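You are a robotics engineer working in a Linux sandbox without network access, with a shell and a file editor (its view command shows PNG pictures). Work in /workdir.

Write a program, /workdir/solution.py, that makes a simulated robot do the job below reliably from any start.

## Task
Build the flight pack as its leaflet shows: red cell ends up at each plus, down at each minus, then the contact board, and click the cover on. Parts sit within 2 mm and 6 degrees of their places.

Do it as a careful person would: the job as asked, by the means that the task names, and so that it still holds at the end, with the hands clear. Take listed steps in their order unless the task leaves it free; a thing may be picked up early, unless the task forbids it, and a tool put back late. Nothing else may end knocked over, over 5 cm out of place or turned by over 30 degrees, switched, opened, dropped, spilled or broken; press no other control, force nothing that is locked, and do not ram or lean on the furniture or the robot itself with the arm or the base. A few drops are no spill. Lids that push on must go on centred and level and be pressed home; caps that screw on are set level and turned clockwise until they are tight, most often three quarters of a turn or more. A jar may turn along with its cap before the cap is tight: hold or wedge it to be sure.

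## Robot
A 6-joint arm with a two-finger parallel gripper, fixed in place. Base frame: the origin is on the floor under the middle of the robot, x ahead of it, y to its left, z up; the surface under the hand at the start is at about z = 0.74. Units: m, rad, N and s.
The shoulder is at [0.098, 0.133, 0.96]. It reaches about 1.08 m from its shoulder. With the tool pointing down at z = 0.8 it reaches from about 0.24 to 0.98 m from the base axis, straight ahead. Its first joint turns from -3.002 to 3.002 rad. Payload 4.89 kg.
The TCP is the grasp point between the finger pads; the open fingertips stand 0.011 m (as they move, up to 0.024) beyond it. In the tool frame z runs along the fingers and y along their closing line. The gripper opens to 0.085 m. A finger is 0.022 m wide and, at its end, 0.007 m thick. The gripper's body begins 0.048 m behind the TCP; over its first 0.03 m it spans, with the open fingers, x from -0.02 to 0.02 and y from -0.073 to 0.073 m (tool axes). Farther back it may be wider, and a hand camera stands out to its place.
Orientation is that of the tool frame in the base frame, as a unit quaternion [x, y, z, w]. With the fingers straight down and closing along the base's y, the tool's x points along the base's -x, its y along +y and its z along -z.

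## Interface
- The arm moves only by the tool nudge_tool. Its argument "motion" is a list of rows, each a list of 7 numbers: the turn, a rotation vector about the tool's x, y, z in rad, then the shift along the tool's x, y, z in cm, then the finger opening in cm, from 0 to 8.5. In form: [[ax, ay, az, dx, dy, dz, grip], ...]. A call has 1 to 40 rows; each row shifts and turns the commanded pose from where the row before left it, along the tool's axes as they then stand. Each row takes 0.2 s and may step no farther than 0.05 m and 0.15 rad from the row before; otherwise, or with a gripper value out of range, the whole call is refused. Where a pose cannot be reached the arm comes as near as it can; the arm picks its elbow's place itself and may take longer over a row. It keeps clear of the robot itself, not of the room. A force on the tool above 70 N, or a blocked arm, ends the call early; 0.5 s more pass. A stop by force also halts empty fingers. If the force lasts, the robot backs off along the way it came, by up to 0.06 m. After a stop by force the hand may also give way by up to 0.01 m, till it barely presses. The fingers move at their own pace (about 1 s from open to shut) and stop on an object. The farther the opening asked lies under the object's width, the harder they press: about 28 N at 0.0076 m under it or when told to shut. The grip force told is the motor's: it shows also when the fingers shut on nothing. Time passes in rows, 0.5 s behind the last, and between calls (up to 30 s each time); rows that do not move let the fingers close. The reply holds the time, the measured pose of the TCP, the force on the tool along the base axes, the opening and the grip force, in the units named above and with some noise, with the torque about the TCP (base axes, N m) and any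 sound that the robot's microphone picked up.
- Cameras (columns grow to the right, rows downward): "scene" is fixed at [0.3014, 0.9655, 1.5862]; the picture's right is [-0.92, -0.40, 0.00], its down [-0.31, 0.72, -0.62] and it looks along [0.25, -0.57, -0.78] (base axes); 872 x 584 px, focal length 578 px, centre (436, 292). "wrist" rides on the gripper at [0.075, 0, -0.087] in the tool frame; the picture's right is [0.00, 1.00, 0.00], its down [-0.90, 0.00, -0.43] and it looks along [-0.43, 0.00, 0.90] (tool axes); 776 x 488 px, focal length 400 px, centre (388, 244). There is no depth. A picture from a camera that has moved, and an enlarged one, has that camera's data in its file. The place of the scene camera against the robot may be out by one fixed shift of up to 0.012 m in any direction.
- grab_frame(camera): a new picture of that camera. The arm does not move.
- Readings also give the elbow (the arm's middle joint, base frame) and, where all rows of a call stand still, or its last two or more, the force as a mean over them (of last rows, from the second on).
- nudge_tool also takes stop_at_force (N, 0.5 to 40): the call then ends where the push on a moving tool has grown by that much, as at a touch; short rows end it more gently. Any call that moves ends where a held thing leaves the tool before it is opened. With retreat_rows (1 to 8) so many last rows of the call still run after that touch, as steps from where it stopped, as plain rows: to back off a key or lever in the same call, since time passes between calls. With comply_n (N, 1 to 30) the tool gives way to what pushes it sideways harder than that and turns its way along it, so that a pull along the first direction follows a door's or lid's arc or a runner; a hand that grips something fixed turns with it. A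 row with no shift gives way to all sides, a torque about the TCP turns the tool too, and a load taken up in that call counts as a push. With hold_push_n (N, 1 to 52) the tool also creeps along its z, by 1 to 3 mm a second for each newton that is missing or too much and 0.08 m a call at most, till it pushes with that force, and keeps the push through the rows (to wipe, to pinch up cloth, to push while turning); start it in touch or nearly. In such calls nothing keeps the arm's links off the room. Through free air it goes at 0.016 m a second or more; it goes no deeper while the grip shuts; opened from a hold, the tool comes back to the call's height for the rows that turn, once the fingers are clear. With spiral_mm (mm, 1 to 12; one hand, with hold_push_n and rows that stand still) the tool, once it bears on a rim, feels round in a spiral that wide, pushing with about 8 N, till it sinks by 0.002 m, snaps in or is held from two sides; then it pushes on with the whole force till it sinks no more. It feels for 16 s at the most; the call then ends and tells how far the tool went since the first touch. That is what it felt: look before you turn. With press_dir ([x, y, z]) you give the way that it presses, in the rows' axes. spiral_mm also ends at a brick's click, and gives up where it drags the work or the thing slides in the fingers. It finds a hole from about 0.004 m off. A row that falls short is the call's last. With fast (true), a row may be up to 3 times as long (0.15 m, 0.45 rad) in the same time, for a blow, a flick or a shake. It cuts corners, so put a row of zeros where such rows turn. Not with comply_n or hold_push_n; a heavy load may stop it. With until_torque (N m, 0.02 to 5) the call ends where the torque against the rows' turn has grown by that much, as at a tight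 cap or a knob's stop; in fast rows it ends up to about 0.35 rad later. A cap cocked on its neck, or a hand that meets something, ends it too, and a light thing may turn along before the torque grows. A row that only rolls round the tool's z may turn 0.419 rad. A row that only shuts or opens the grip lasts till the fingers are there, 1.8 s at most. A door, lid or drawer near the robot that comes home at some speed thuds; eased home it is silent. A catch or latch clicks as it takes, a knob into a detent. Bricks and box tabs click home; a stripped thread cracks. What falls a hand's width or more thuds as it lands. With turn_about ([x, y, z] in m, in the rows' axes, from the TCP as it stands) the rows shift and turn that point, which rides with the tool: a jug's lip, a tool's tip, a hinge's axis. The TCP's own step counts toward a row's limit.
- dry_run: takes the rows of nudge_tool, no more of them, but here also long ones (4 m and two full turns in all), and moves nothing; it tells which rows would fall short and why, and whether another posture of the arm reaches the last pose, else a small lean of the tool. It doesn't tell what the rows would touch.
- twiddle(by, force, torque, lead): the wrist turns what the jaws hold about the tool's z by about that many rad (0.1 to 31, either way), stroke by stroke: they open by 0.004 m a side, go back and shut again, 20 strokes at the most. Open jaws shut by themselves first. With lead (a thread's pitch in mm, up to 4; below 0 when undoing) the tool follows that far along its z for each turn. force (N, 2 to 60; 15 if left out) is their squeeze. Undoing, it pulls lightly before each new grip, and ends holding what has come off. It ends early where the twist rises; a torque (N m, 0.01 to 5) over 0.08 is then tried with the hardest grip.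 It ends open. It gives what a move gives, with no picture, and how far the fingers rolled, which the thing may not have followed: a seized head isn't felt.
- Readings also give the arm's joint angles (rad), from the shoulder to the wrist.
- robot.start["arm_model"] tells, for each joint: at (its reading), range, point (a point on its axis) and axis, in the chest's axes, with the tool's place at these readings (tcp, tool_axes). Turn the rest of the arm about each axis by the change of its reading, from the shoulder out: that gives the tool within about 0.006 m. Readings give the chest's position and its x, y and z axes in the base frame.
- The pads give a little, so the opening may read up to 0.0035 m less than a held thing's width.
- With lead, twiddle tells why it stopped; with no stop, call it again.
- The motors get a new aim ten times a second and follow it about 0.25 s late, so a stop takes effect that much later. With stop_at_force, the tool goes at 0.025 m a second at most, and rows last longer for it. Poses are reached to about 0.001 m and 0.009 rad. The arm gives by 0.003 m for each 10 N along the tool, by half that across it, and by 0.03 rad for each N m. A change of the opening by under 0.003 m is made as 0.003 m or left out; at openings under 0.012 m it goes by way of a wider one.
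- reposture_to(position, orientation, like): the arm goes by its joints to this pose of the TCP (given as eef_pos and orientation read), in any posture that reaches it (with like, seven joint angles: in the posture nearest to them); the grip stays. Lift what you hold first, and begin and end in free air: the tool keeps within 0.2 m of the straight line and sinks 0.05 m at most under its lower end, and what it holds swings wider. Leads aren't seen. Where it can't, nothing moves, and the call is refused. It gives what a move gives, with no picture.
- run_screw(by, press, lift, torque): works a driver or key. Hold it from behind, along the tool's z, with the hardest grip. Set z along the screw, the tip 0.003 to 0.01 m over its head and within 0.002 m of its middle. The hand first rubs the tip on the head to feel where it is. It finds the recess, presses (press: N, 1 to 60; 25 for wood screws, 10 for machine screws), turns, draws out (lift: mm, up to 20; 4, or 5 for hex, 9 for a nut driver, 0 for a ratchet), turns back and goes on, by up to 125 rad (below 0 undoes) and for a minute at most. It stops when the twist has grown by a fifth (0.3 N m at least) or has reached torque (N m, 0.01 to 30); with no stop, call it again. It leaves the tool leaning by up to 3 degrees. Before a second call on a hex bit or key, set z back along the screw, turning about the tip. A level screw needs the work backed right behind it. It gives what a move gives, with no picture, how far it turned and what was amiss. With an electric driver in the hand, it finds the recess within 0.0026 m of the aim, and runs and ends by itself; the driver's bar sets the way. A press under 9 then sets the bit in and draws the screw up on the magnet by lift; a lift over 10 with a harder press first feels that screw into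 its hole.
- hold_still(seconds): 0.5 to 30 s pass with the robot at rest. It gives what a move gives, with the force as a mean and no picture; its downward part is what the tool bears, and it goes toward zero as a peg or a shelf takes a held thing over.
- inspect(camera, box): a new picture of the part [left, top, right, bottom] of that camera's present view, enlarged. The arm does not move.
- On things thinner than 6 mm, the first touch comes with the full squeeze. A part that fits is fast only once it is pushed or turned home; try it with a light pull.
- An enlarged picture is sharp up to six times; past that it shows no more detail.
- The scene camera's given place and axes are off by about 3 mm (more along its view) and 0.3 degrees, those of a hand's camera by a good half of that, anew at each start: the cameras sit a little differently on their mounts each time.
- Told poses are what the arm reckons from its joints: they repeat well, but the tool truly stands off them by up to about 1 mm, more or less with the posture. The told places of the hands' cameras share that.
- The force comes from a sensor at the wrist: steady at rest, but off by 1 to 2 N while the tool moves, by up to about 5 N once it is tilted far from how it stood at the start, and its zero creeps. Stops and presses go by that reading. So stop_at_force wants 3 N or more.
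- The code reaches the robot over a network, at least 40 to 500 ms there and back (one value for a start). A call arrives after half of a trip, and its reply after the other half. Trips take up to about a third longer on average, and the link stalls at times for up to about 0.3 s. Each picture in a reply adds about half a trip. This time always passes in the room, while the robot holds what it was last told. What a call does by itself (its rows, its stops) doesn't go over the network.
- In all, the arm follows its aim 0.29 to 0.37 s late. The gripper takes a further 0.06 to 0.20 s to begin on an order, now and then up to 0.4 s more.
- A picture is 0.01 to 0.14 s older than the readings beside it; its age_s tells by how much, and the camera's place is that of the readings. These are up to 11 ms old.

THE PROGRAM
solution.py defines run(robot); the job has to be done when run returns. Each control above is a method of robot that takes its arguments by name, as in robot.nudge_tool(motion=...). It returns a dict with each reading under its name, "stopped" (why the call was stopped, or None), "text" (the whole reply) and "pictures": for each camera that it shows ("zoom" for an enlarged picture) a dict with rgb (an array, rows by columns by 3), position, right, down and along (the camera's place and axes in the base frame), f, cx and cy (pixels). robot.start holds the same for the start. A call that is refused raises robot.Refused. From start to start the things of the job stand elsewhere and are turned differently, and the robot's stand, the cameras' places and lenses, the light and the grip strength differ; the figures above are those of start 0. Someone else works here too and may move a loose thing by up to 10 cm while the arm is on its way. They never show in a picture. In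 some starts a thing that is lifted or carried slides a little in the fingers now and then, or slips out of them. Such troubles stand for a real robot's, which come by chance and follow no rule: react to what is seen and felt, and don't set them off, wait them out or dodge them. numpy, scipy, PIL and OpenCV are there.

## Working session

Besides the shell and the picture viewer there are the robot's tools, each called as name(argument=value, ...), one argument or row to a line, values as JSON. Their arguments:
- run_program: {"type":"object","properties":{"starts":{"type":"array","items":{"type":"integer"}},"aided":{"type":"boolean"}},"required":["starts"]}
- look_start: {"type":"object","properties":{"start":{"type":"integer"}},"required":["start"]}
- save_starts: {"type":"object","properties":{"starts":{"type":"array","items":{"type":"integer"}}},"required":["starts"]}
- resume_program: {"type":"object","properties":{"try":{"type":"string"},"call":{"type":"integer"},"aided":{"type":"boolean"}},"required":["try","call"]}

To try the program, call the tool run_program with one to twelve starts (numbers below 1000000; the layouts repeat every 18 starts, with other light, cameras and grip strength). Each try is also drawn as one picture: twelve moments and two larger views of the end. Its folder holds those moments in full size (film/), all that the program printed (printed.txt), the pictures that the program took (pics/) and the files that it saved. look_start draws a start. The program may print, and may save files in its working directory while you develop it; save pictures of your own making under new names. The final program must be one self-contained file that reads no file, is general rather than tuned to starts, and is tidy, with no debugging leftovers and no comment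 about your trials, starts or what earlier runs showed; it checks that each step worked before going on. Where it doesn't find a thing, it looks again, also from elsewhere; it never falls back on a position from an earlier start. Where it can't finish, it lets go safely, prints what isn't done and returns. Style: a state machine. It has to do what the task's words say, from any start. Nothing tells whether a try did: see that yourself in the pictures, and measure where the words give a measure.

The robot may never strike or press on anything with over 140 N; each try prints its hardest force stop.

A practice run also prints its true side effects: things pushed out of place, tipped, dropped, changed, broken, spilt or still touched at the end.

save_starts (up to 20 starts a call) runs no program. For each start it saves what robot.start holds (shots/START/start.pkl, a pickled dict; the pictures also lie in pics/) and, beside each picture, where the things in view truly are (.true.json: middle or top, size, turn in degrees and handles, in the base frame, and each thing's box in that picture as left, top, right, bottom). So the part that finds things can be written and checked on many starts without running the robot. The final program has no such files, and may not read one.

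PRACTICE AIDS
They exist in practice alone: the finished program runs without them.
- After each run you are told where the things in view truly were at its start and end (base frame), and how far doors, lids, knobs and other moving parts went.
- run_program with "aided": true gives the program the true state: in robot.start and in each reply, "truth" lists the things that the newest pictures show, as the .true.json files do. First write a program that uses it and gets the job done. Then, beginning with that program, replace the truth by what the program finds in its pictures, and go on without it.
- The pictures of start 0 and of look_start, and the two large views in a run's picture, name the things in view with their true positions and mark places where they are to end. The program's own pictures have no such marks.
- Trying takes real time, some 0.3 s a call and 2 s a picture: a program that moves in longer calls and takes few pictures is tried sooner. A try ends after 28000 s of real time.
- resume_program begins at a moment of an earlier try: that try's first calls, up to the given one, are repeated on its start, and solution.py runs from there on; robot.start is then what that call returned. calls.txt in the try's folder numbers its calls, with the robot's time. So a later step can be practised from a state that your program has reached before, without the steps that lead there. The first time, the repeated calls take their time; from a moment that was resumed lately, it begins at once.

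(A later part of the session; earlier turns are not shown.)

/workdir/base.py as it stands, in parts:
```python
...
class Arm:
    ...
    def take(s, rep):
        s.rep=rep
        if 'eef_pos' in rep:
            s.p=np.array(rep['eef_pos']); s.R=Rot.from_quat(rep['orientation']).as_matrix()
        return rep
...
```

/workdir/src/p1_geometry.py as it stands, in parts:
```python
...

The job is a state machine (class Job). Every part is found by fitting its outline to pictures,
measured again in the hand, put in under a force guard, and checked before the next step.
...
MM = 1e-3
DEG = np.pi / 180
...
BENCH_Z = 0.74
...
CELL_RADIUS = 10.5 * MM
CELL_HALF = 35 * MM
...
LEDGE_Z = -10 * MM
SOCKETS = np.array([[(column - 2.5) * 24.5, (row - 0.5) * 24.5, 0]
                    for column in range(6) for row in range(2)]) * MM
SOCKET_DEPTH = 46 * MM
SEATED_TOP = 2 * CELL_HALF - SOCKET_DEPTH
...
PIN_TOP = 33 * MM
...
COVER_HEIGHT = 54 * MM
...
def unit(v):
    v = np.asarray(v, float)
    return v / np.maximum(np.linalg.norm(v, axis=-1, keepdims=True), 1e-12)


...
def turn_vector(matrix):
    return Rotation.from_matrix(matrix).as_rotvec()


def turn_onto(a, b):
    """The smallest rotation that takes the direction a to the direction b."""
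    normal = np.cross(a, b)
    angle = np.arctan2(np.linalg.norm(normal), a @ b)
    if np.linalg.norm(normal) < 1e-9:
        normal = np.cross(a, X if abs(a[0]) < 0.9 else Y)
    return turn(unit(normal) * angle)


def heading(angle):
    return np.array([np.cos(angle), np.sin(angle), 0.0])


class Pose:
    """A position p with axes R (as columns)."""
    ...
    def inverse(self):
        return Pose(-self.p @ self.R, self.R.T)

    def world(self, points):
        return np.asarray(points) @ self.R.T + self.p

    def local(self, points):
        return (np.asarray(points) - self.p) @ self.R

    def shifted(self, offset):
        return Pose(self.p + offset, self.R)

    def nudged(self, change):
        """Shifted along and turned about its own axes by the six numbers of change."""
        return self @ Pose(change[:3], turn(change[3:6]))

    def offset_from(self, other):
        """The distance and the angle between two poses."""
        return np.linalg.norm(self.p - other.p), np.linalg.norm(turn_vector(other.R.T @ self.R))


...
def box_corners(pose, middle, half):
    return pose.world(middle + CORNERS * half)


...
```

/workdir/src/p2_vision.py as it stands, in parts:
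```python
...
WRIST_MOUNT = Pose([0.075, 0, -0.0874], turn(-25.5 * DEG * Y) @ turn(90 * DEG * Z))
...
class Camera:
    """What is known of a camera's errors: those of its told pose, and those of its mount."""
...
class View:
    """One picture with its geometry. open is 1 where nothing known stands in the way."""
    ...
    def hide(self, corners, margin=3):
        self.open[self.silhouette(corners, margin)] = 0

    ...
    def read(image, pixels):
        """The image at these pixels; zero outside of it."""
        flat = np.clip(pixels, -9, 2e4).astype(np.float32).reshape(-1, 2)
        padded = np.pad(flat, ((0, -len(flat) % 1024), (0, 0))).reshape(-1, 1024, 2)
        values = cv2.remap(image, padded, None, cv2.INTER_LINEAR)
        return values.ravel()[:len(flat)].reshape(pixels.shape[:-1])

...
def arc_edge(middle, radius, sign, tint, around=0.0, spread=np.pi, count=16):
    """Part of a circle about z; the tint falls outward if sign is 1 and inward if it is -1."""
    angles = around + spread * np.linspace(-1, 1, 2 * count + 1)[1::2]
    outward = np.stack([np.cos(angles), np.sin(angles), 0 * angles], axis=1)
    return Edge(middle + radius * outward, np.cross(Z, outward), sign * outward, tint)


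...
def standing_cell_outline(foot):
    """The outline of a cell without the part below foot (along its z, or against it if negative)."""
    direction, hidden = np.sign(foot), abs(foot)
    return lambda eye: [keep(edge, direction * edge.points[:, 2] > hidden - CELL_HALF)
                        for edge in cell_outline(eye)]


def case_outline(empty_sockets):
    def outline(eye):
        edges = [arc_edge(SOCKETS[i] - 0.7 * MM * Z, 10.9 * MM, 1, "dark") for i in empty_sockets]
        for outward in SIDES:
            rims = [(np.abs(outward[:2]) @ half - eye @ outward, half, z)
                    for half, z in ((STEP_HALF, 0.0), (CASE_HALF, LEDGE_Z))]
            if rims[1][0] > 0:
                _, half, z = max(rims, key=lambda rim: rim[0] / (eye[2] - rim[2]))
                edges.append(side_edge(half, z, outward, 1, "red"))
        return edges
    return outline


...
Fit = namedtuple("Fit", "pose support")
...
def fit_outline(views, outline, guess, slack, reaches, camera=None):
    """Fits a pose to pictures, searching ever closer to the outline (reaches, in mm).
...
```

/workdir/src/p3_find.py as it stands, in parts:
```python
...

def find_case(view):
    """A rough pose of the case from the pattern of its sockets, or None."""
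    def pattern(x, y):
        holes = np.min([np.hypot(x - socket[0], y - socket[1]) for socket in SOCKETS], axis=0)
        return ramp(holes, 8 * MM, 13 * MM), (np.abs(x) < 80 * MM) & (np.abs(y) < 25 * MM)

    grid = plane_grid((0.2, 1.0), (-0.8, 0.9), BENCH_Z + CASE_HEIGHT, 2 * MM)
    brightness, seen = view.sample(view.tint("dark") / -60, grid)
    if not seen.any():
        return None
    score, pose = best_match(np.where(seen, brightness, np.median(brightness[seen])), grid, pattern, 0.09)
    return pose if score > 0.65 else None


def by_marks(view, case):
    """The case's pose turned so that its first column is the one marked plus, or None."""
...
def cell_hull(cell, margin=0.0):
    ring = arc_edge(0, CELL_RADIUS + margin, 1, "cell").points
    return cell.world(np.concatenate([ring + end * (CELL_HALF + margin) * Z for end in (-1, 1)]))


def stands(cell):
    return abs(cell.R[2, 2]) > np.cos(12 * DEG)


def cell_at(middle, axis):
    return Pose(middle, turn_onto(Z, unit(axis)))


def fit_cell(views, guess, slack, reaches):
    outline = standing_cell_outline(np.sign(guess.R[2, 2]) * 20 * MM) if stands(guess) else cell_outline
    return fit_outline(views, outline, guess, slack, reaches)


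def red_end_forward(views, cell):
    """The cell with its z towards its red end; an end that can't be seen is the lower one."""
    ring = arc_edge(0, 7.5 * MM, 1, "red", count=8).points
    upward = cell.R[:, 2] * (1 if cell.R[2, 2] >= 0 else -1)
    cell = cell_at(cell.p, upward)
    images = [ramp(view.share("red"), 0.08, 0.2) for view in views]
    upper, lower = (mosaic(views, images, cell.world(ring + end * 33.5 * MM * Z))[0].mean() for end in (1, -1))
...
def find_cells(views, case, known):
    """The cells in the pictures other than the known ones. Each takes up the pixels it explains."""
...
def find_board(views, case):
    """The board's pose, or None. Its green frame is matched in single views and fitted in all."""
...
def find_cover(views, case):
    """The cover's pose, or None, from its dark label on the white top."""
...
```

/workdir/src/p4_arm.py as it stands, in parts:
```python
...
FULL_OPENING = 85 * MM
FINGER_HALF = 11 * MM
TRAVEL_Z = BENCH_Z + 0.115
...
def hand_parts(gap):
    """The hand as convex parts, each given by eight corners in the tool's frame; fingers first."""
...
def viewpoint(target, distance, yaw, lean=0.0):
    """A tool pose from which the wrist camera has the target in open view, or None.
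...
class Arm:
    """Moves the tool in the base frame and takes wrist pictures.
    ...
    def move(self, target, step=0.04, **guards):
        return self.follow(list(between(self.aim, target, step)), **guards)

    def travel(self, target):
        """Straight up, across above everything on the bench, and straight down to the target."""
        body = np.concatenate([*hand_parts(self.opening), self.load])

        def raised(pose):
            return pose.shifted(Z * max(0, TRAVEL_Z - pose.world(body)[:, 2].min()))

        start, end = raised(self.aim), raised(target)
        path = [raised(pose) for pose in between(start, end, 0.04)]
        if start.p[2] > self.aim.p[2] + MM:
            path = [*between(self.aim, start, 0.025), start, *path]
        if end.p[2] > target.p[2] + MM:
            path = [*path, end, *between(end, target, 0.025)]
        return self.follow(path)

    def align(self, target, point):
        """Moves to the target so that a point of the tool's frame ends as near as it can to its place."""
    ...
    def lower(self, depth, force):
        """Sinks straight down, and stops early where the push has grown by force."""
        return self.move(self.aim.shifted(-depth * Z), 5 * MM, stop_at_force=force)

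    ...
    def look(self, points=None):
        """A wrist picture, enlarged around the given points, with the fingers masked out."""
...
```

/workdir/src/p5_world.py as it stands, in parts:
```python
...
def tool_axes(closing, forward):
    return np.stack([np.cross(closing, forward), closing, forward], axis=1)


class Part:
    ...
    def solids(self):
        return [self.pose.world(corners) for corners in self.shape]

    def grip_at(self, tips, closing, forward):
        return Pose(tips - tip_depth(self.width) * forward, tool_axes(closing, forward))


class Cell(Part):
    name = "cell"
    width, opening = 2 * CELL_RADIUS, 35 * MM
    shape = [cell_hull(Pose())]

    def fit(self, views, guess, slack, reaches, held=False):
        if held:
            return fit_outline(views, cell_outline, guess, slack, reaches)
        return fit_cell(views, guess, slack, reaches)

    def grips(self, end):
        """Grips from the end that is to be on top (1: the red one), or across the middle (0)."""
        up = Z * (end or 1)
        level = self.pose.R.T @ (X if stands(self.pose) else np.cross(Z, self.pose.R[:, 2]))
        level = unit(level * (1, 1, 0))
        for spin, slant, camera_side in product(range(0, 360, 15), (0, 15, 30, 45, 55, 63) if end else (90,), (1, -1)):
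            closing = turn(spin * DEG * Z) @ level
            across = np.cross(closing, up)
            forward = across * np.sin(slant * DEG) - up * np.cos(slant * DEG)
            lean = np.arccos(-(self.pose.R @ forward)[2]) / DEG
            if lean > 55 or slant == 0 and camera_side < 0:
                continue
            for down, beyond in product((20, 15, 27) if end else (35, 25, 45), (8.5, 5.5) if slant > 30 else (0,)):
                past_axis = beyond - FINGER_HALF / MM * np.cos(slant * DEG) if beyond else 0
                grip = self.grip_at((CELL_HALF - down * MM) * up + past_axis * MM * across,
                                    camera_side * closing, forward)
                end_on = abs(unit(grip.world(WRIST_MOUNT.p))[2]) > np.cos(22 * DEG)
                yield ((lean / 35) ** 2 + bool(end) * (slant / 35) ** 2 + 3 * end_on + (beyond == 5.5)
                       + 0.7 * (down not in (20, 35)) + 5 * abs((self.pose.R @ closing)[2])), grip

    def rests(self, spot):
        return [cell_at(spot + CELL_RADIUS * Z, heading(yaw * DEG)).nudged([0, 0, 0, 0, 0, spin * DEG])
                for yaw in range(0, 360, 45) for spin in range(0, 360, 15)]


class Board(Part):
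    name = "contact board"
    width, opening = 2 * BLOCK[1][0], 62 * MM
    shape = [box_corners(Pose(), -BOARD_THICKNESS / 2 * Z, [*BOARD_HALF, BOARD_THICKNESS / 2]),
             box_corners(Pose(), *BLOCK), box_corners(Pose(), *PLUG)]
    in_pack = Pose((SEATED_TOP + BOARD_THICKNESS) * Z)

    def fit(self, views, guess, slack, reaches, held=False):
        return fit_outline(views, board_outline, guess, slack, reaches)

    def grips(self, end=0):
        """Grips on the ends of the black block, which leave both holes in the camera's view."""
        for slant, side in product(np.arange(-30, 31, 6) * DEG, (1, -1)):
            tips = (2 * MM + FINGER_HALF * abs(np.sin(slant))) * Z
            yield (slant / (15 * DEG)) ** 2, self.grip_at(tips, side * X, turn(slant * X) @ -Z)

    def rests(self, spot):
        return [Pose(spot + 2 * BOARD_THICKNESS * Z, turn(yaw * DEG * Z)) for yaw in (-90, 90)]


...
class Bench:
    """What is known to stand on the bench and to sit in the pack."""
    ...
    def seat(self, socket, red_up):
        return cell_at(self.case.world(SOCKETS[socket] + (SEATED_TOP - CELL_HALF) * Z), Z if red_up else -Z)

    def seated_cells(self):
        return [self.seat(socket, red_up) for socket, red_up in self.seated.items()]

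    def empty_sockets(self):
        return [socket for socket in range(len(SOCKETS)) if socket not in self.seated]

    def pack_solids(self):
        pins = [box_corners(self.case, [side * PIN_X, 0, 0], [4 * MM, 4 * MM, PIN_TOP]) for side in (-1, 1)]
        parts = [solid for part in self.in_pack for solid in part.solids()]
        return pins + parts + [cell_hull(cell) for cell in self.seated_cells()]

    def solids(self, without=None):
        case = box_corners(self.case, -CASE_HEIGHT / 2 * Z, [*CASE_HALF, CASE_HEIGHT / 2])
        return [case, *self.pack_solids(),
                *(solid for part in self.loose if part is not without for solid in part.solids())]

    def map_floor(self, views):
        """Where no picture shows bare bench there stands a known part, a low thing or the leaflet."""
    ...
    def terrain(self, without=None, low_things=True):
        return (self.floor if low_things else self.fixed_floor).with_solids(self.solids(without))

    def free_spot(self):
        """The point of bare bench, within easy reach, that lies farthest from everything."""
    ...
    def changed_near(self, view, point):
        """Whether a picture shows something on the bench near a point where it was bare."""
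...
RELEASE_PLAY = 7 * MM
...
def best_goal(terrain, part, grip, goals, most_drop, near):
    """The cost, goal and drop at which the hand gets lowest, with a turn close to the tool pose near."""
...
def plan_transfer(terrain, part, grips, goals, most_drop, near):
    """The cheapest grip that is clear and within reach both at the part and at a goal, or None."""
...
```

View /workdir/tmp/a.png

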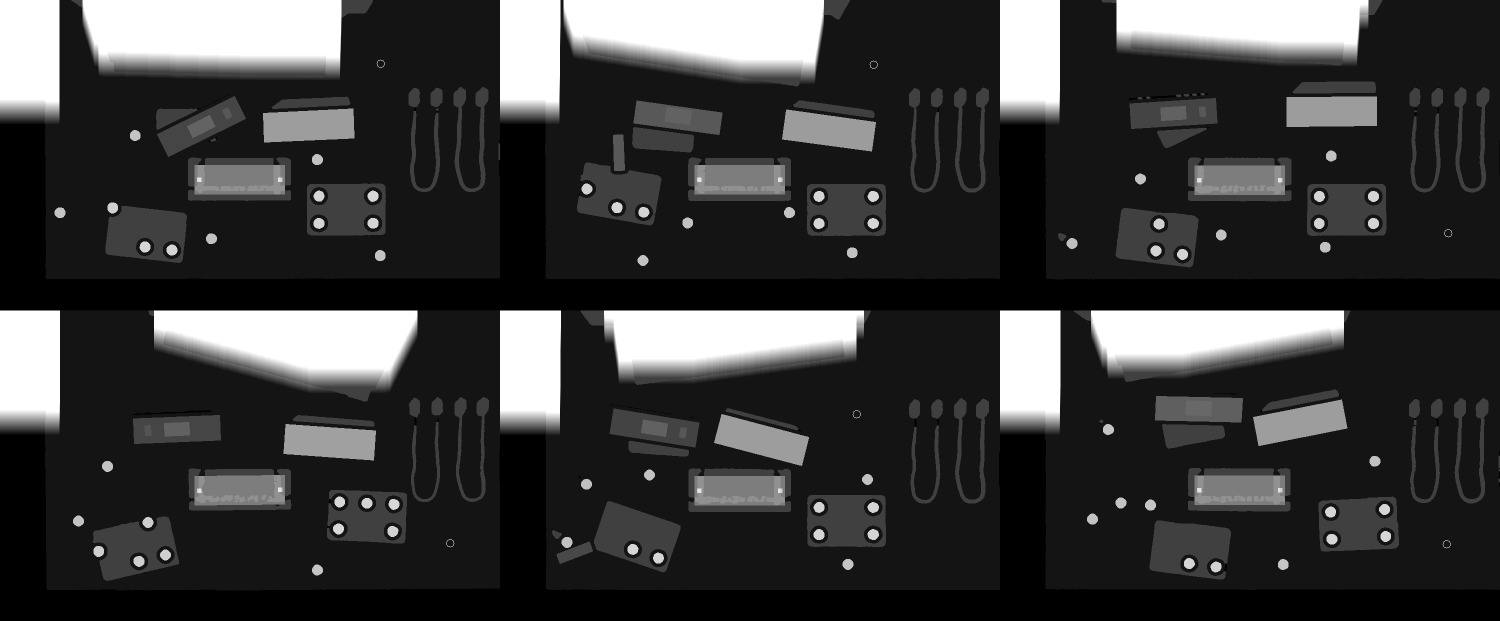

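```bash
cd /workdir && python3 - <<'EOF'
s=open('src/p3_find.py').read()
s=s.replace('''def cell_at(middle, axis):
    return Pose(middle, turn_onto(Z, unit(axis)))
''','''def cell_at(middle, axis):
    """A cell's pose with its y level."""
    level = unit(np.cross(Z, axis)) if np.hypot(axis[0], axis[1]) > 1e-6 else Y
    return Pose(middle, np.stack([np.cross(level, axis), level, axis], axis=1))


def at_rest(cell):
    """A fitted pose made exact where the cell plainly stands, or lies on the bench."""
    axis = cell.R[:, 2]
    if abs(axis[2]) > np.cos(2 * DEG):
        return cell_at(cell.p, np.sign(axis[2]) * Z)
    if abs(axis[2]) < np.sin(3 * DEG) and abs(cell.p[2] - BENCH_Z - CELL_RADIUS) < 2 * MM:
        return cell_at([*cell.p[:2], BENCH_Z + CELL_RADIUS], unit(axis * (1, 1, 0)))
    return cell_at(cell.p, axis)
''')
s=s.replace('''    return fit_outline(views, outline, guess, slack, reaches)


def red_end''','''    pose, support = fit_outline(views, outline, guess, slack, reaches)
    return Fit(at_rest(pose), support)


def red_end''')
open('src/p3_find.py','w').write(s)
s=open('src/p1_geometry.py').read()
a=s.index('def turn_onto'); b=s.index('def heading')
s=s[:a]+s[b:]
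open('src/p1_geometry.py','w').write(s)

s=open('src/p5_world.py').read()
a=s.index('class Cell(Part)'); b=s.index('class Board(Part)')
s=s[:a]+'''class Cell(Part):
    name = "cell"
    width, opening = 2 * CELL_RADIUS, 35 * MM
    shape = [cell_hull(Pose())]
    outline = staticmethod(cell_outline)
    slack_in_hand = [2, 0.4, 4, 0.6, 3, 0]

    def refit(self, views):
        slack = [3, 3, 0.5, 0, 0, 0] if stands(self.pose) else [3, 3, 3, 4, 4, 0]
        return fit_cell(views, self.pose, slack, [5, 3, 2, 1.5])

    def grips(self, end=0):
        """Grips from the end that is to be on top (1: the red one), or across the middle (0)."""
        up = Z * (end or 1)
        slants = (0, 12, 20, 30, 45, 55) if end else (90, 75, 105, 60, 120)
        for spin, slant, side in product(range(0, 360, 15), np.array(slants) * DEG, (1, -1)):
            closing = heading(spin * DEG)
            across = np.cross(closing, up)
            forward = across * np.sin(slant) - up * np.cos(slant)
            lean = np.arccos(np.clip(-(self.pose.R @ forward)[2], -1, 1))
            if lean > 56 * DEG or (slant == 0 and side < 0):
                continue
            cost = (lean ** 2 + bool(end) * slant ** 2) / (35 * DEG) ** 2 + 5 * abs((self.pose.R @ closing)[2])
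            depths = (20, 15, 27) if end else (35, 25, 45)
            for (rank, depth), shallow in product(enumerate(depths), (0, 1) if slant > 40 * DEG else (0,)):
                past_axis = max(0, 8 * MM - FINGER_HALF * abs(np.cos(slant))) - 2.5 * MM * shallow
                grip = self.grip_at((CELL_HALF - depth * MM) * up + past_axis * across, side * closing, forward)
                seen_end_on = abs(unit(grip.world(WRIST_MOUNT.p))[2]) > np.cos(20 * DEG)
                yield cost + 0.5 * rank + shallow + 4 * seen_end_on, grip

    @staticmethod
    def spins(pose):
        return [pose.nudged([0, 0, 0, 0, 0, spin * DEG]) for spin in range(0, 360, 15)]

    def rests(self, spot):
        lying = [cell_at(spot + CELL_RADIUS * Z, heading(yaw * DEG)) for yaw in range(0, 360, 45)]
        standing = [cell_at(spot + CELL_HALF * Z, end * Z) for end in (1, -1)]
        return [pose for rest in lying + standing for pose in self.spins(rest)]


'''+s[b:]
s=s.replace('''    def fit(self, views, guess, slack, reaches, held=False):
        return fit_outline(views, board_outline, guess, slack, reaches)
''','''    outline = staticmethod(board_outline)
    slack_in_hand = [0.5, 3, 3, 4, 1, 1]
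''').replace('''    def fit(self, views, guess, slack, reaches, held=False):
        return fit_outline(views, cover_outline, guess, slack, reaches)
''','''    outline = staticmethod(cover_outline)
    slack_in_hand = [3, 0.5, 3, 0.3, 3, 0.5]
''').replace('''* Z)

    outline =''','''* Z)
    outline =''').replace("def grips(self, end=0):\n        \"\"\"Grips on","def grips(self):\n        \"\"\"Grips on").replace("def grips(self, end=0):\n        for slant","def grips(self):\n        for slant")
s=s.replace('''    def grip_at(self''','''    def refit(self, views):
        return fit_outline(views, self.outline, self.pose, [3, 3, 2, 2, 2, 3], [5, 3, 2, 1.5])

    def fit_in_hand(self, view, grip):
        """The part's pose in the fingers. It may have slid along the pads or turned between them."""
        tool = view.tool
        starts = [(0, 0, 0)] + [(x, z, angle) for x, z in ((0, 0), (0, 7), (6, 5), (-6, 5), (0, 14))
                                for angle in (0, -9, 9)][1:]
        best = Fit(tool @ grip.inverse(), 0.0)
        for x, z, angle in starts:
            guess = tool.nudged([x * MM, 0, z * MM, 0, angle * DEG, 0]) @ grip.inverse()
            fit = fit_outline([view], self.outline, guess, self.slack_in_hand, [5, 3, 2, 1, 1])
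            best = max(best, fit, key=lambda fit: fit.support)
            if best.support > 0.8:
                break
        return best

    def grip_at(self''')
open('src/p5_world.py','w').write(s)
EOF
cat > src/p6_job.py <<'EOF'
# ---------------------------------------------------------------------------- the job

State = Enum("State", "FIND_CASE CALIBRATE CHECK_PACK SURVEY CHOOSE LOOK_CLOSELY GRASP CARRY MEASURE "
                      "INSERT_CELL LAY_BOARD FIT_COVER PRESS_COVER SET_DOWN RECOVER FINISH DONE")

MOST_SETBACKS = 25
TOUCH = 6.0
SQUEEZE = 11 * MM
MOST_CELL_DROP = SOCKET_DEPTH - 11 * MM

# Spots to look at, from the middle of the case, with the tool's yaw and lean in degrees.
SURVEY_ROUNDS = (
    [(-0.07, y, 0, 15) for y in (-0.3, -0.1, 0.1, 0.3)] + [(0.07, y, 0, 0) for y in (0.3, 0.1, -0.1, -0.3)],
    [(x, y, 90, 0) for x, y in ((-0.1, -0.35), (0.12, -0.2), (-0.1, -0.05), (0.12, 0.1), (-0.1, 0.25))],
    [(x, y, -60, 0) for x, y in ((0.1, 0.3), (-0.12, 0.2), (0.1, 0), (-0.12, -0.2), (0.1, -0.35))],
)


class Setback(Exception):
    """A step did not work; the job looks round again and goes on from what it finds."""


def red_up_in(socket):
    """The leaflet's order: pairs of plus and minus in turn, from the thick pin on."""
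    return socket // 2 % 2 == 0


def yaw_of(tool):
    return np.arctan2(-tool.R[0, 1], tool.R[1, 1])


class Job:
    """Each state is a method of the same name that returns the next state."""

    def __init__(self, robot):
        self.robot = robot
        self.arm = Arm(robot)
        self.search = self.search_views()
        self.bench = None
        self.plan = None
        self.to_pack = False
        self.holding = False
        self.surveyed = False
        self.doubted = False
        self.failed_picks = []
        self.setbacks = 0
        self.complete = False

    def run(self):
        state = State.FIND_CASE
        while state is not State.DONE:
            try:
                state = getattr(self, state.name.lower())()
            except (Setback, self.robot.Refused) as trouble:
                print(f"{state.name}: {trouble}")
                self.setbacks += 1
                state = State.DONE if state is State.FINISH else State.RECOVER

    # ------------------------------------------------------------------------ helpers

    def travel(self, target):
        if target is None or not self.arm.travel(target):
            raise Setback(f"the hand did not get there ({self.arm.stopped or 'out of reach'})")

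    def look_at(self, target, distance, yaw=0.0, lean=0.0, around=None):
        self.travel(viewpoint(target, distance, yaw, lean) or viewpoint(target, distance, 0.0, lean))
        return self.arm.look(around)

    def look_at_pack(self, distance, yaw=0.0, lean=0.0):
        case = self.bench.case
        return self.look_at(case.p, distance, yaw, lean, box_corners(case, 0, np.array([108, 45, 45]) * MM))

    def still_held(self):
        self.holding = abs(self.arm.gap - self.plan.part.width) < 5 * MM
        if not self.holding:
            raise Setback(f"the {self.plan.part.name} is not in the fingers")

    def let_go(self, play=RELEASE_PLAY):
        self.arm.grip(min(FULL_OPENING, self.arm.gap + play))
        self.holding = False
        self.arm.load = np.zeros((0, 3))

    def usual_tool(self):
        """The tool over the case, closing across it, with the camera towards the last sockets."""
        return self.bench.case @ Pose(R=tool_axes(-Y, -Z))

    def wanted(self):
        """The kind of part that goes in next, and for a cell its socket."""
        empty = self.bench.empty_sockets()
        return (Cell, empty[0]) if empty else (Cover if self.bench.in_pack else Board, None)

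    def height_over_goal(self):
        return (self.arm.pose @ self.plan.grip.inverse()).p[2] - self.plan.goal.p[2]

    def hover(self, height, point):
        """Brings a point of the held part exactly over its goal, at a height above it."""
        plan = self.plan
        arrived = self.arm.align((plan.goal @ plan.grip).shifted(height * Z), plan.grip.local(point))
        self.still_held()
        if not arrived:
            raise Setback(f"the {plan.part.name} did not get over its place")

    # ------------------------------------------------------------------------ finding the pack

    def search_views(self):
        yield View(self.robot.start["pictures"]["scene"], Camera())
        for x, y in ((0.6, 0.35), (0.55, 0.0), (0.5, 0.6), (0.55, -0.35), (0.75, 0.3), (0.4, 0.25)):
            pose = viewpoint(np.array([x, y, BENCH_Z]), 0.45, 0.0)
            if pose and self.arm.travel(pose):
                yield View(self.robot.grab_frame(camera="wrist")["pictures"]["wrist"], Camera())
                yield View(self.robot.grab_frame(camera="scene")["pictures"]["scene"], Camera())

    def find_case(self):
        self.arm.opening = 0.0
        self.bench = None
        for view in self.search:
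            case = match_case(view)
            if case:
                self.bench = Bench(case)
                return State.CALIBRATE
        return State.FINISH

    def calibrate(self):
        """Measures the case and the wrist camera's mount together, and reads the marks."""
        bench, outline = self.bench, case_outline(range(len(SOCKETS)))
        views = [self.look_at_pack(0.24)]
        bench.case = match_case(views[0])
        if bench.case is None:
            return State.FIND_CASE
        views += [self.look_at_pack(0.17, yaw * DEG) for yaw in (90, -90)]
        bench.case, support = fit_outline(views, outline, bench.case, [5, 5, 0, 0, 0, 3, 1.5, 1.5, 2.5, .3, .3, .3],
                                          [6, 4, 2, 1, 1], self.arm.camera)
        for yaw, lean in ((0, 30), (-40, 35), (40, 35)):
            case = by_marks(self.look_at_pack(0.22, yaw * DEG, lean * DEG), bench.case)
            if case and support > 0.5:
                bench.case = case
                return State.SURVEY
        return State.FIND_CASE

    def check_pack(self):
        """Looks at what sits in the pack, and at where the case now stands in its nest."""
        bench = self.bench
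        view = self.look_at_pack(0.21)
        bench.in_pack = []
        for kind in (Cover, Board):
            part = kind(bench.case @ kind.in_pack)
            part.pose, support = part.refit([view])
            distance, angle = part.pose.offset_from(bench.case @ kind.in_pack)
            note(kind.name, support, (bench.case @ kind.in_pack).local(part.pose.p) / MM, angle / DEG)
            if support > 0.6 and distance < 4 * MM and angle < 4 * DEG and not bench.empty_sockets():
                bench.in_pack = [part]
                self.complete = kind is Cover
                return State.FINISH if self.complete else State.CHOOSE
        for socket in range(len(SOCKETS)):
            cell = red_end_forward([view], bench.seat(socket, True))
            top = standing_cell_outline(np.sign(cell.R[2, 2]) * (SOCKET_DEPTH + 8 * MM))
            filled = fit_outline([view], top, cell, [0.6, 0.6, 0.5, 0, 0, 0], [2, 1.5]).support
            rim = fit_outline([view], lambda eye: [socket_rim(socket)], bench.case, [0.6, 0.6, 0, 0, 0, 0], [2, 1.5])
            note(socket, filled, rim.support, cell.R[2, 2], end=" | ")
            if filled > 0.55:
                bench.seated[socket] = bool(cell.R[2, 2] > 0)
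            elif rim.support > 0.55:
                bench.seated.pop(socket, None)
        bench.case = self.refit_case(view)
        note("case", bench.case.p / MM, yaw_of(bench.case) / DEG, sorted(bench.seated))
        return State.CHOOSE

    def refit_case(self, view):
        bench = self.bench
        for solid in bench.pack_solids() + [solid for part in bench.loose for solid in part.solids()
                                            if solid[:, 2].max() > bench.case.p[2]]:
            view.hide(solid)
        case, support = fit_outline([view], case_outline(bench.empty_sockets()), bench.case,
                                    [0.5, 0.5, 0, 0, 0, 0.3], [2.5, 1.5, 1])
        return case if support > 0.5 else bench.case

    def survey(self):
        """Finds the loose parts, with more rounds of pictures while any of them is missing."""
        bench, views = self.bench, []
        self.arm.opening = 0.0
        for spots in SURVEY_ROUNDS:
            for x, y, yaw, lean in spots:
                target = np.array([bench.case.p[0] + x, bench.case.p[1] + y, BENCH_Z])
                views.append(self.look_at(target, 0.42, yaw * DEG, lean * DEG))
            cells = [] if bench.in_pack else find_cells(views, bench.case, bench.seated_cells())
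            board = None if bench.in_pack else find_board(views, bench.case)
            cover = find_cover(views, bench.case)
            bench.loose = [kind(pose) for kind, poses in ((Cell, cells), (Board, [board]), (Cover, [cover]))
                           for pose in poses if pose]
            note("survey", len(cells), bool(board), bool(cover))
            if len(cells) >= len(bench.empty_sockets()) and (board or bench.in_pack) and cover:
                break
        bench.map_floor(views)
        self.surveyed = True
        return State.CHOOSE

    # ------------------------------------------------------------------------ taking a part

    def plan_for(self, part, grips, goals, most_drop, low_things):
        def untried(grip):
            offsets = [(part.pose @ grip).offset_from(failed) for failed in self.failed_picks]
            return not any(distance < 6 * MM and angle < 20 * DEG for distance, angle in offsets)

        return plan_transfer(self.bench.terrain(part, low_things), part,
                             [(cost, grip) for cost, grip in grips if untried(grip)],
                             goals, most_drop, self.usual_tool())

    def plan_to_pack(self, part, low_things=True):
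        kind, socket = self.wanted()
        if kind is not Cell:
            return self.plan_for(part, part.grips(), [self.bench.case @ kind.in_pack], 0, low_things)
        red_up = red_up_in(socket)
        return self.plan_for(part, part.grips(1 if red_up else -1), Cell.spins(self.bench.seat(socket, red_up)),
                             MOST_CELL_DROP, low_things)

    def plan_to_lay_down(self, cell, low_things=True):
        """A way to lay a cell on a free spot, turned so that it can be taken to the pack from there."""
        spot = self.bench.free_spot() + CELL_RADIUS * Z
        onward = [self.plan_to_pack(Cell(cell_at(spot, heading(yaw * DEG)))) for yaw in range(0, 360, 30)]
        grips = [*cell.grips(1), *cell.grips(-1)] if stands(cell.pose) else list(cell.grips())
        for then in sorted(filter(None, onward), key=lambda plan: plan.cost)[:4]:
            plan = self.plan_for(cell, grips, Cell.spins(then.part.pose), 4 * MM, low_things)
            if plan:
                return plan
        return None

    def choose(self):
        """Picks the next part and a way to take it: straight to the pack if there is one."""
        kind, socket = self.wanted()
        parts = [part for part in self.bench.loose if isinstance(part, kind)]
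        options = [(True, parts)]
        if kind is Cell:
            lying = [cell for cell in parts if not stands(cell.pose)]
            ready = [cell for cell in parts if stands(cell.pose) and (cell.pose.R[2, 2] > 0) == red_up_in(socket)]
            options = [(True, ready), (True, lying), (False, lying), (False, [] if ready or lying else parts)]
        for low_things, (to_pack, parts) in product((True, False) if self.surveyed else (True,), options):
            planner = self.plan_to_pack if to_pack else self.plan_to_lay_down
            plans = [plan for plan in (planner(part, low_things) for part in parts) if plan]
            if plans:
                self.plan = min(plans, key=lambda plan: plan.cost + np.linalg.norm(plan.part.pose.p - self.bench.case.p))
                self.to_pack = to_pack
                note("plan", kind.name, socket, to_pack, self.plan.part.pose.p, self.plan.cost, self.plan.drop)
                return State.LOOK_CLOSELY
        if not self.surveyed:
            return State.SURVEY
        if self.failed_picks:
            self.failed_picks = []
            return State.CHOOSE
        print(f"No {kind.name} was found that the hand can take.")
        return State.FINISH

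    def look_closely(self):
        """Measures the part from nearby, and makes sure that nothing round it has been moved."""
        part, grip = self.plan.part, self.plan.grip
        self.arm.opening = part.opening
        yaw = yaw_of(part.pose @ grip)
        distance = 0.2 if isinstance(part, Cell) else 0.21
        steps = (0,) if isinstance(part, Cell) and stands(part.pose) else (-0.05, 0.05)
        views = [self.look_at(part.pose.p + step * heading(yaw + np.pi / 2), distance, yaw) for step in steps]
        changed = not self.doubted and any(self.bench.changed_near(view, part.pose.p) for view in views)
        pose, support = part.refit(views)
        note("close", support, (pose.p - part.pose.p) / MM, changed)
        if support < 0.5 or pose.offset_from(part.pose)[0] > 5 * MM:
            raise Setback(f"the {part.name} is not where it was")
        if changed:
            self.doubted = True
            raise Setback(f"something has come to stand near the {part.name}")
        part.pose = pose
        return State.GRASP

    def grasp(self):
        arm, part = self.arm, self.plan.part
        tool = part.pose @ self.plan.grip
        self.surveyed = self.doubted = False
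        self.travel(arm.raised(tool))
        if not arm.move(tool, 5 * MM, stop_at_force=TOUCH) and arm.pose.offset_from(tool)[0] > 3 * MM:
            self.failed_picks.append(tool)
            raise Setback(f"the fingers met something on the way to the {part.name}")
        arm.grip(part.width - SQUEEZE)
        note("grip", arm.gap / MM, (arm.pose.p - tool.p) / MM, arm.force)
        self.failed_picks.append(tool)
        self.still_held()
        self.failed_picks.pop()
        self.bench.loose.remove(part)
        self.plan = self.plan._replace(grip=part.pose.inverse() @ arm.pose)
        arm.load = self.plan.grip.local(np.concatenate(part.shape))
        return State.CARRY

    def carry(self):
        arrived = self.arm.travel(self.arm.raised(self.plan.goal @ self.plan.grip))
        self.still_held()
        if not arrived:
            raise Setback(f"the {self.plan.part.name} did not get to its place")
        return State.MEASURE

    def measure(self):
        """Finds how the part sits in the fingers, and fits the rest of the plan to that."""
        arm, bench, plan = self.arm, self.bench, self.plan
        view = arm.look()
        pose, support = plan.part.fit_in_hand(view, plan.grip)
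        grip = pose.inverse() @ view.tool
        change = plan.grip @ grip.inverse()
        note("held", support, change.p / MM, turn_vector(change.R) / DEG)
        if support < 0.45:
            raise Setback(f"the {plan.part.name} can't be made out in the fingers")
        arm.load = grip.local(np.concatenate(plan.part.shape))
        self.plan = plan._replace(grip=grip)
        if not self.to_pack:
            return State.SET_DOWN
        return {Cell: State.INSERT_CELL, Board: State.LAY_BOARD, Cover: State.FIT_COVER}[type(plan.part)]

    # ------------------------------------------------------------------------ putting parts in

    def insert_cell(self):
        arm, plan = self.arm, self.plan
        option = best_goal(self.bench.terrain(), plan.part, plan.grip, Cell.spins(plan.goal), MOST_CELL_DROP, arm.pose)
        if option is None:
            raise Setback("the cell sits too askew in the fingers")
        self.plan = plan._replace(goal=option[1], drop=option[2] + MM)
        foot = -np.sign(plan.goal.R[2, 2]) * CELL_HALF * Z
        self.travel((self.plan.goal @ plan.grip).shifted((2 * CELL_HALF + 12 * MM) * Z))
        self.hover(SOCKET_DEPTH + 4 * MM, foot)
        note("hover", ((arm.pose @ plan.grip.inverse()).world(foot) - self.plan.goal.world(foot)) / MM)
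        arm.lower(self.height_over_goal() - self.plan.drop, TOUCH)
        note("lowered", self.height_over_goal() / MM, self.plan.drop / MM, arm.force)
        self.still_held()
        if self.height_over_goal() > SOCKET_DEPTH - 6 * MM:
            raise Setback("the cell did not enter its socket")
        self.let_go()
        return State.CHECK_PACK

    def lay_board(self):
        arm = self.arm
        self.hover(PIN_TOP - SEATED_TOP + 6 * MM, np.zeros(3))
        arm.lower(self.height_over_goal() + 3 * MM, TOUCH)
        note("lowered", self.height_over_goal() / MM, arm.force)
        self.still_held()
        if self.height_over_goal() > 4 * MM:
            raise Setback("the board did not go over the pins")
        self.let_go()
        return State.CHECK_PACK

    def fit_cover(self):
        arm = self.arm
        self.hover(PIN_TOP - LEDGE_Z + 4 * MM, -COVER_HEIGHT * Z)
        for force in (TOUCH, 15, 30):
            arm.lower(self.height_over_goal() + 8 * MM, force)
            note("lowered", self.height_over_goal() / MM, arm.force, arm.report)
        self.let_go(12 * MM)
        return State.CHECK_PACK

    def set_down(self):
        """Lays the held part on the bench and lets go."""
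        arm, plan = self.arm, self.plan
        arrived = arm.travel((plan.goal @ plan.grip).shifted(30 * MM * Z))
        if arrived:
            arm.lower(self.height_over_goal() + MM, TOUCH)
        note("set down", self.height_over_goal() / MM, arm.force)
        self.still_held()
        self.let_go(12 * MM)
        plan.part.pose = at_rest(plan.goal) if isinstance(plan.part, Cell) else plan.goal
        self.bench.loose.append(plan.part)
        return State.CHOOSE

    # ------------------------------------------------------------------------ troubles and the end

    def recover(self):
        if self.bench is None or self.setbacks > 2:
            return State.FINISH
        self.arm.grip(self.arm.gap + RELEASE_PLAY)
        self.holding = False
        self.arm.load = np.zeros((0, 3))
        self.check_pack()
        return State.SURVEY

    def finish(self):
        self.arm.travel(self.arm.raised(self.arm.aim).shifted(0.08 * Z))
        print("The pack is built." if self.complete else "Not done.")
        return State.DONE


def note(*values, end="\n"):
    print(*[np.round(v, 3 if np.abs(v).max() < 1 else 2) if isinstance(v, (float, np.ndarray)) else v for v in values], end=end)


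def run(robot):
    Job(robot).run()
EOF
python3 - <<'EOF'
import re
s=open('/workdir/src/p4_arm.py').read()
a=s.index('    def travel(self'); b=s.index('        start, end = raised')
s=s[:a]+'''    def raised(self, pose):
        """The pose lifted as far as it takes for hand and load to pass over everything on the bench."""
        body = np.concatenate([*hand_parts(self.opening), self.load])
        return pose.shifted(Z * max(0, TRAVEL_Z - pose.world(body)[:, 2].min()))

    def travel(self, target):
        """Straight up, across, and straight down to the target."""
'''+s[b:].replace("raised(self.aim), raised(target)","self.raised(self.aim), self.raised(target)").replace("[raised(pose) for","[self.raised(pose) for")
open('/workdir/src/p4_arm.py','w').write(s)
s=open('/workdir/src/p3_find.py').read().replace("def find_case(view)","def match_case(view)")
open('/workdir/src/p3_find.py','w').write(s)
s=open('/workdir/src/p2_vision.py').read()
s=s.replace('''def case_outline(empty_sockets):
    def outline(eye):
        edges = [arc_edge(SOCKETS[i] - 0.7 * MM * Z, 10.9 * MM, 1, "dark") for i in empty_sockets]''','''def socket_rim(socket):
    return arc_edge(SOCKETS[socket] - 0.7 * MM * Z, 10.9 * MM, 1, "dark")


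def case_outline(empty_sockets):
    def outline(eye):
        edges = [socket_rim(socket) for socket in empty_sockets]''')
open('/workdir/src/p2_vision.py','w').write(s)
EOF
sed -i 's/find_case(/match_case(/' rp.py; python3 build.py dev && python3 -c "import solution"
```

```text
(no output)
```

run_program(
  starts=[0],
  aided=true,
)

```text
start 0: the program ran to its end; ended at 489 s after 223 calls; force stops 0; side effects: none; picture: runs/012_start0/film.png
truly, at the start (base frame, m): purple lithium cell middle [0.532, 0.769, 0.775], turned 100.0 degrees; purple lithium cell middle [0.445, 0.129, 0.775], turned 6.0 degrees; purple lithium cell middle [0.463, 0.599, 0.781], turned -7.0 degrees; purple lithium cell middle [0.457, 0.545, 0.781], turned -7.0 degrees; purple lithium cell middle [0.541, 0.664, 0.781], turned 172.0 degrees; purple lithium cell middle [0.686, 0.619, 0.775], turned 20.0 degrees; purple lithium cell middle [0.51, 0.251, 0.781], turned 0.0 degrees; purple lithium cell middle [0.564, 0.251, 0.781], turned 0.0 degrees; purple lithium cell middle [0.479, 0.466, 0.775], turned -96.0 degrees; purple lithium cell middle [0.638, 0.254, 0.775], turned -154.0 degrees; purple lithium cell middle [0.51, 0.143, 0.781], turned 0.0 degrees; purple lithium cell middle [0.564, 0.143, 0.781], turned 0.0 degrees; green contact board middle [0.704, 0.486, 0.764], turned 116.0 degrees; pack cover middle [0.706, 0.271, 0.767], turned -87.0 degrees; yellow signal lead middle [0.652, -0.05, 0.743]; green signal lead middle [0.652, 0.04, 0.743]
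truly, at the end (base frame, m): pack cover middle [0.596, 0.41, 0.808], turned -90.0 degrees; cell case middle [0.597, 0.41, 0.782], turned -90.0 degrees; contact board rest middle [0.704, 0.515, 0.748], turned -90.0 degrees; flight pack leaflet middle [0.902, 0.446, 0.873], turned -92.0 degrees; white cell stand middle [0.49, 0.596, 0.752], turned -97.0 degrees; green cell stand middle [0.537, 0.197, 0.752], turned -90.0 degrees; green signal lead middle [0.652, 0.04, 0.743]; green signal plug middle [0.761, 0.062, 0.746], turned -90.0 degrees
0.5964, 0.4106, 0.8358]', 'wrist_force: [-0.1, 0.7, 0.7]', 'finger_gap: 0.0581', 'gripper_force: 27.8', "stopped in row 11: the force on the tool changed by as much as was asked; the commanded pose now lies on the row's line, as far along as the tool got"]
lowered 1.95 [-0.1  0.7  0.7] time_s: 477.5
eef_pos: [0.5964, 0.4106, 0.8358]
orientation: [-0.705, 0.71, -0.002, -0.007]
wrist_force: [-0.1, 0.7, 0.7]
wrist_torque: [-0.1, 0.04, 0.03]
finger_gap: 0.0581
gripper_force: 27.8
joint angles: [0.457, 0.618, 0.0, 1.573, 2.178, 1.58, -1.107]
elbow: [0.2781, 0.1151, 1.306]
joints allow a turn about the tool's z of: [4.014, -1.92]
chest position: [-0.0001, -0.0, 0.96]
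chest axes: [[1.0, 0.0, 0.0], [0.0, 1.0, 0.0], [0.0, 0.0, 1.0]]
stopped in row 11: the force on the tool changed by as much as was asked; the commanded pose now lies on the row's line, as far along as the tool got
   [218 nudge_tool] stopped in row 2: the force on the tool changed by as much as was asked; the commanded pose now lies on the row's line, as far along as the tool got | ['eef_pos: [0.5963, 0.4104, 0.8356]', 'wrist_force: [0.3, 1.1, 1.3]', 'finger_gap: 0.0581', 'gripper_force: 28.0', "stopped in row 2: the force on the tool changed by as much as was asked; the commanded pose now lies on the row's line, as far along as the tool got"]
lowered 1.75 [0.3 1.1 1.3] time_s: 479.0
eef_pos: [0.5963, 0.4104, 0.8356]
orientation: [-0.705, 0.71, -0.002, -0.007]
wrist_force: [0.3, 1.1, 1.3]
wrist_torque: [-0.16, 0.08, 0.02]
finger_gap: 0.0581
gripper_force: 28.0
joint angles: [0.456, 0.618, 0.0, 1.573, 2.18, 1.578, -1.108]
elbow: [0.2778, 0.1149, 1.3071]
joints allow a turn about the tool's z of: [4.014, -1.92]
chest position: [-0.0001, -0.0, 0.96]
chest axes: [[1.0, 0.0, 0.0], [0.0, 1.0, 0.0], [0.0, 0.0, 1.0]]
stopped in row 2: the force on the tool changed by as much as was asked; the commanded pose now lies on the row's line, as far along as the tool got
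lowered 1.25 [-1.6  0.1 19.9] time_s: 480.3
eef_pos: [0.5964, 0.4103, 0.8351]
orientation: [-0.705, 0.71, -0.002, -0.005]
wrist_force: [-1.6, 0.1, 19.9]
wrist_torque: [-0.16, 0.23, 0.03]
finger_gap: 0.0581
gripper_force: 28.0
joint angles: [0.456, 0.618, 0.0, 1.574, 2.185, 1.578, -1.107]
elbow: [0.2782, 0.115, 1.3061]
joints allow a turn about the tool's z of: [4.014, -1.92]
chest position: [-0.0005, -0.0003, 0.96]
chest axes: [[1.0, 0.0, 0.0004], [0.0, 1.0, 0.0003], [-0.0004, -0.0003, 1.0]]
cover 0.972 [ 0.11 -0.1   1.8 ] 0.223
The pack is built.
```

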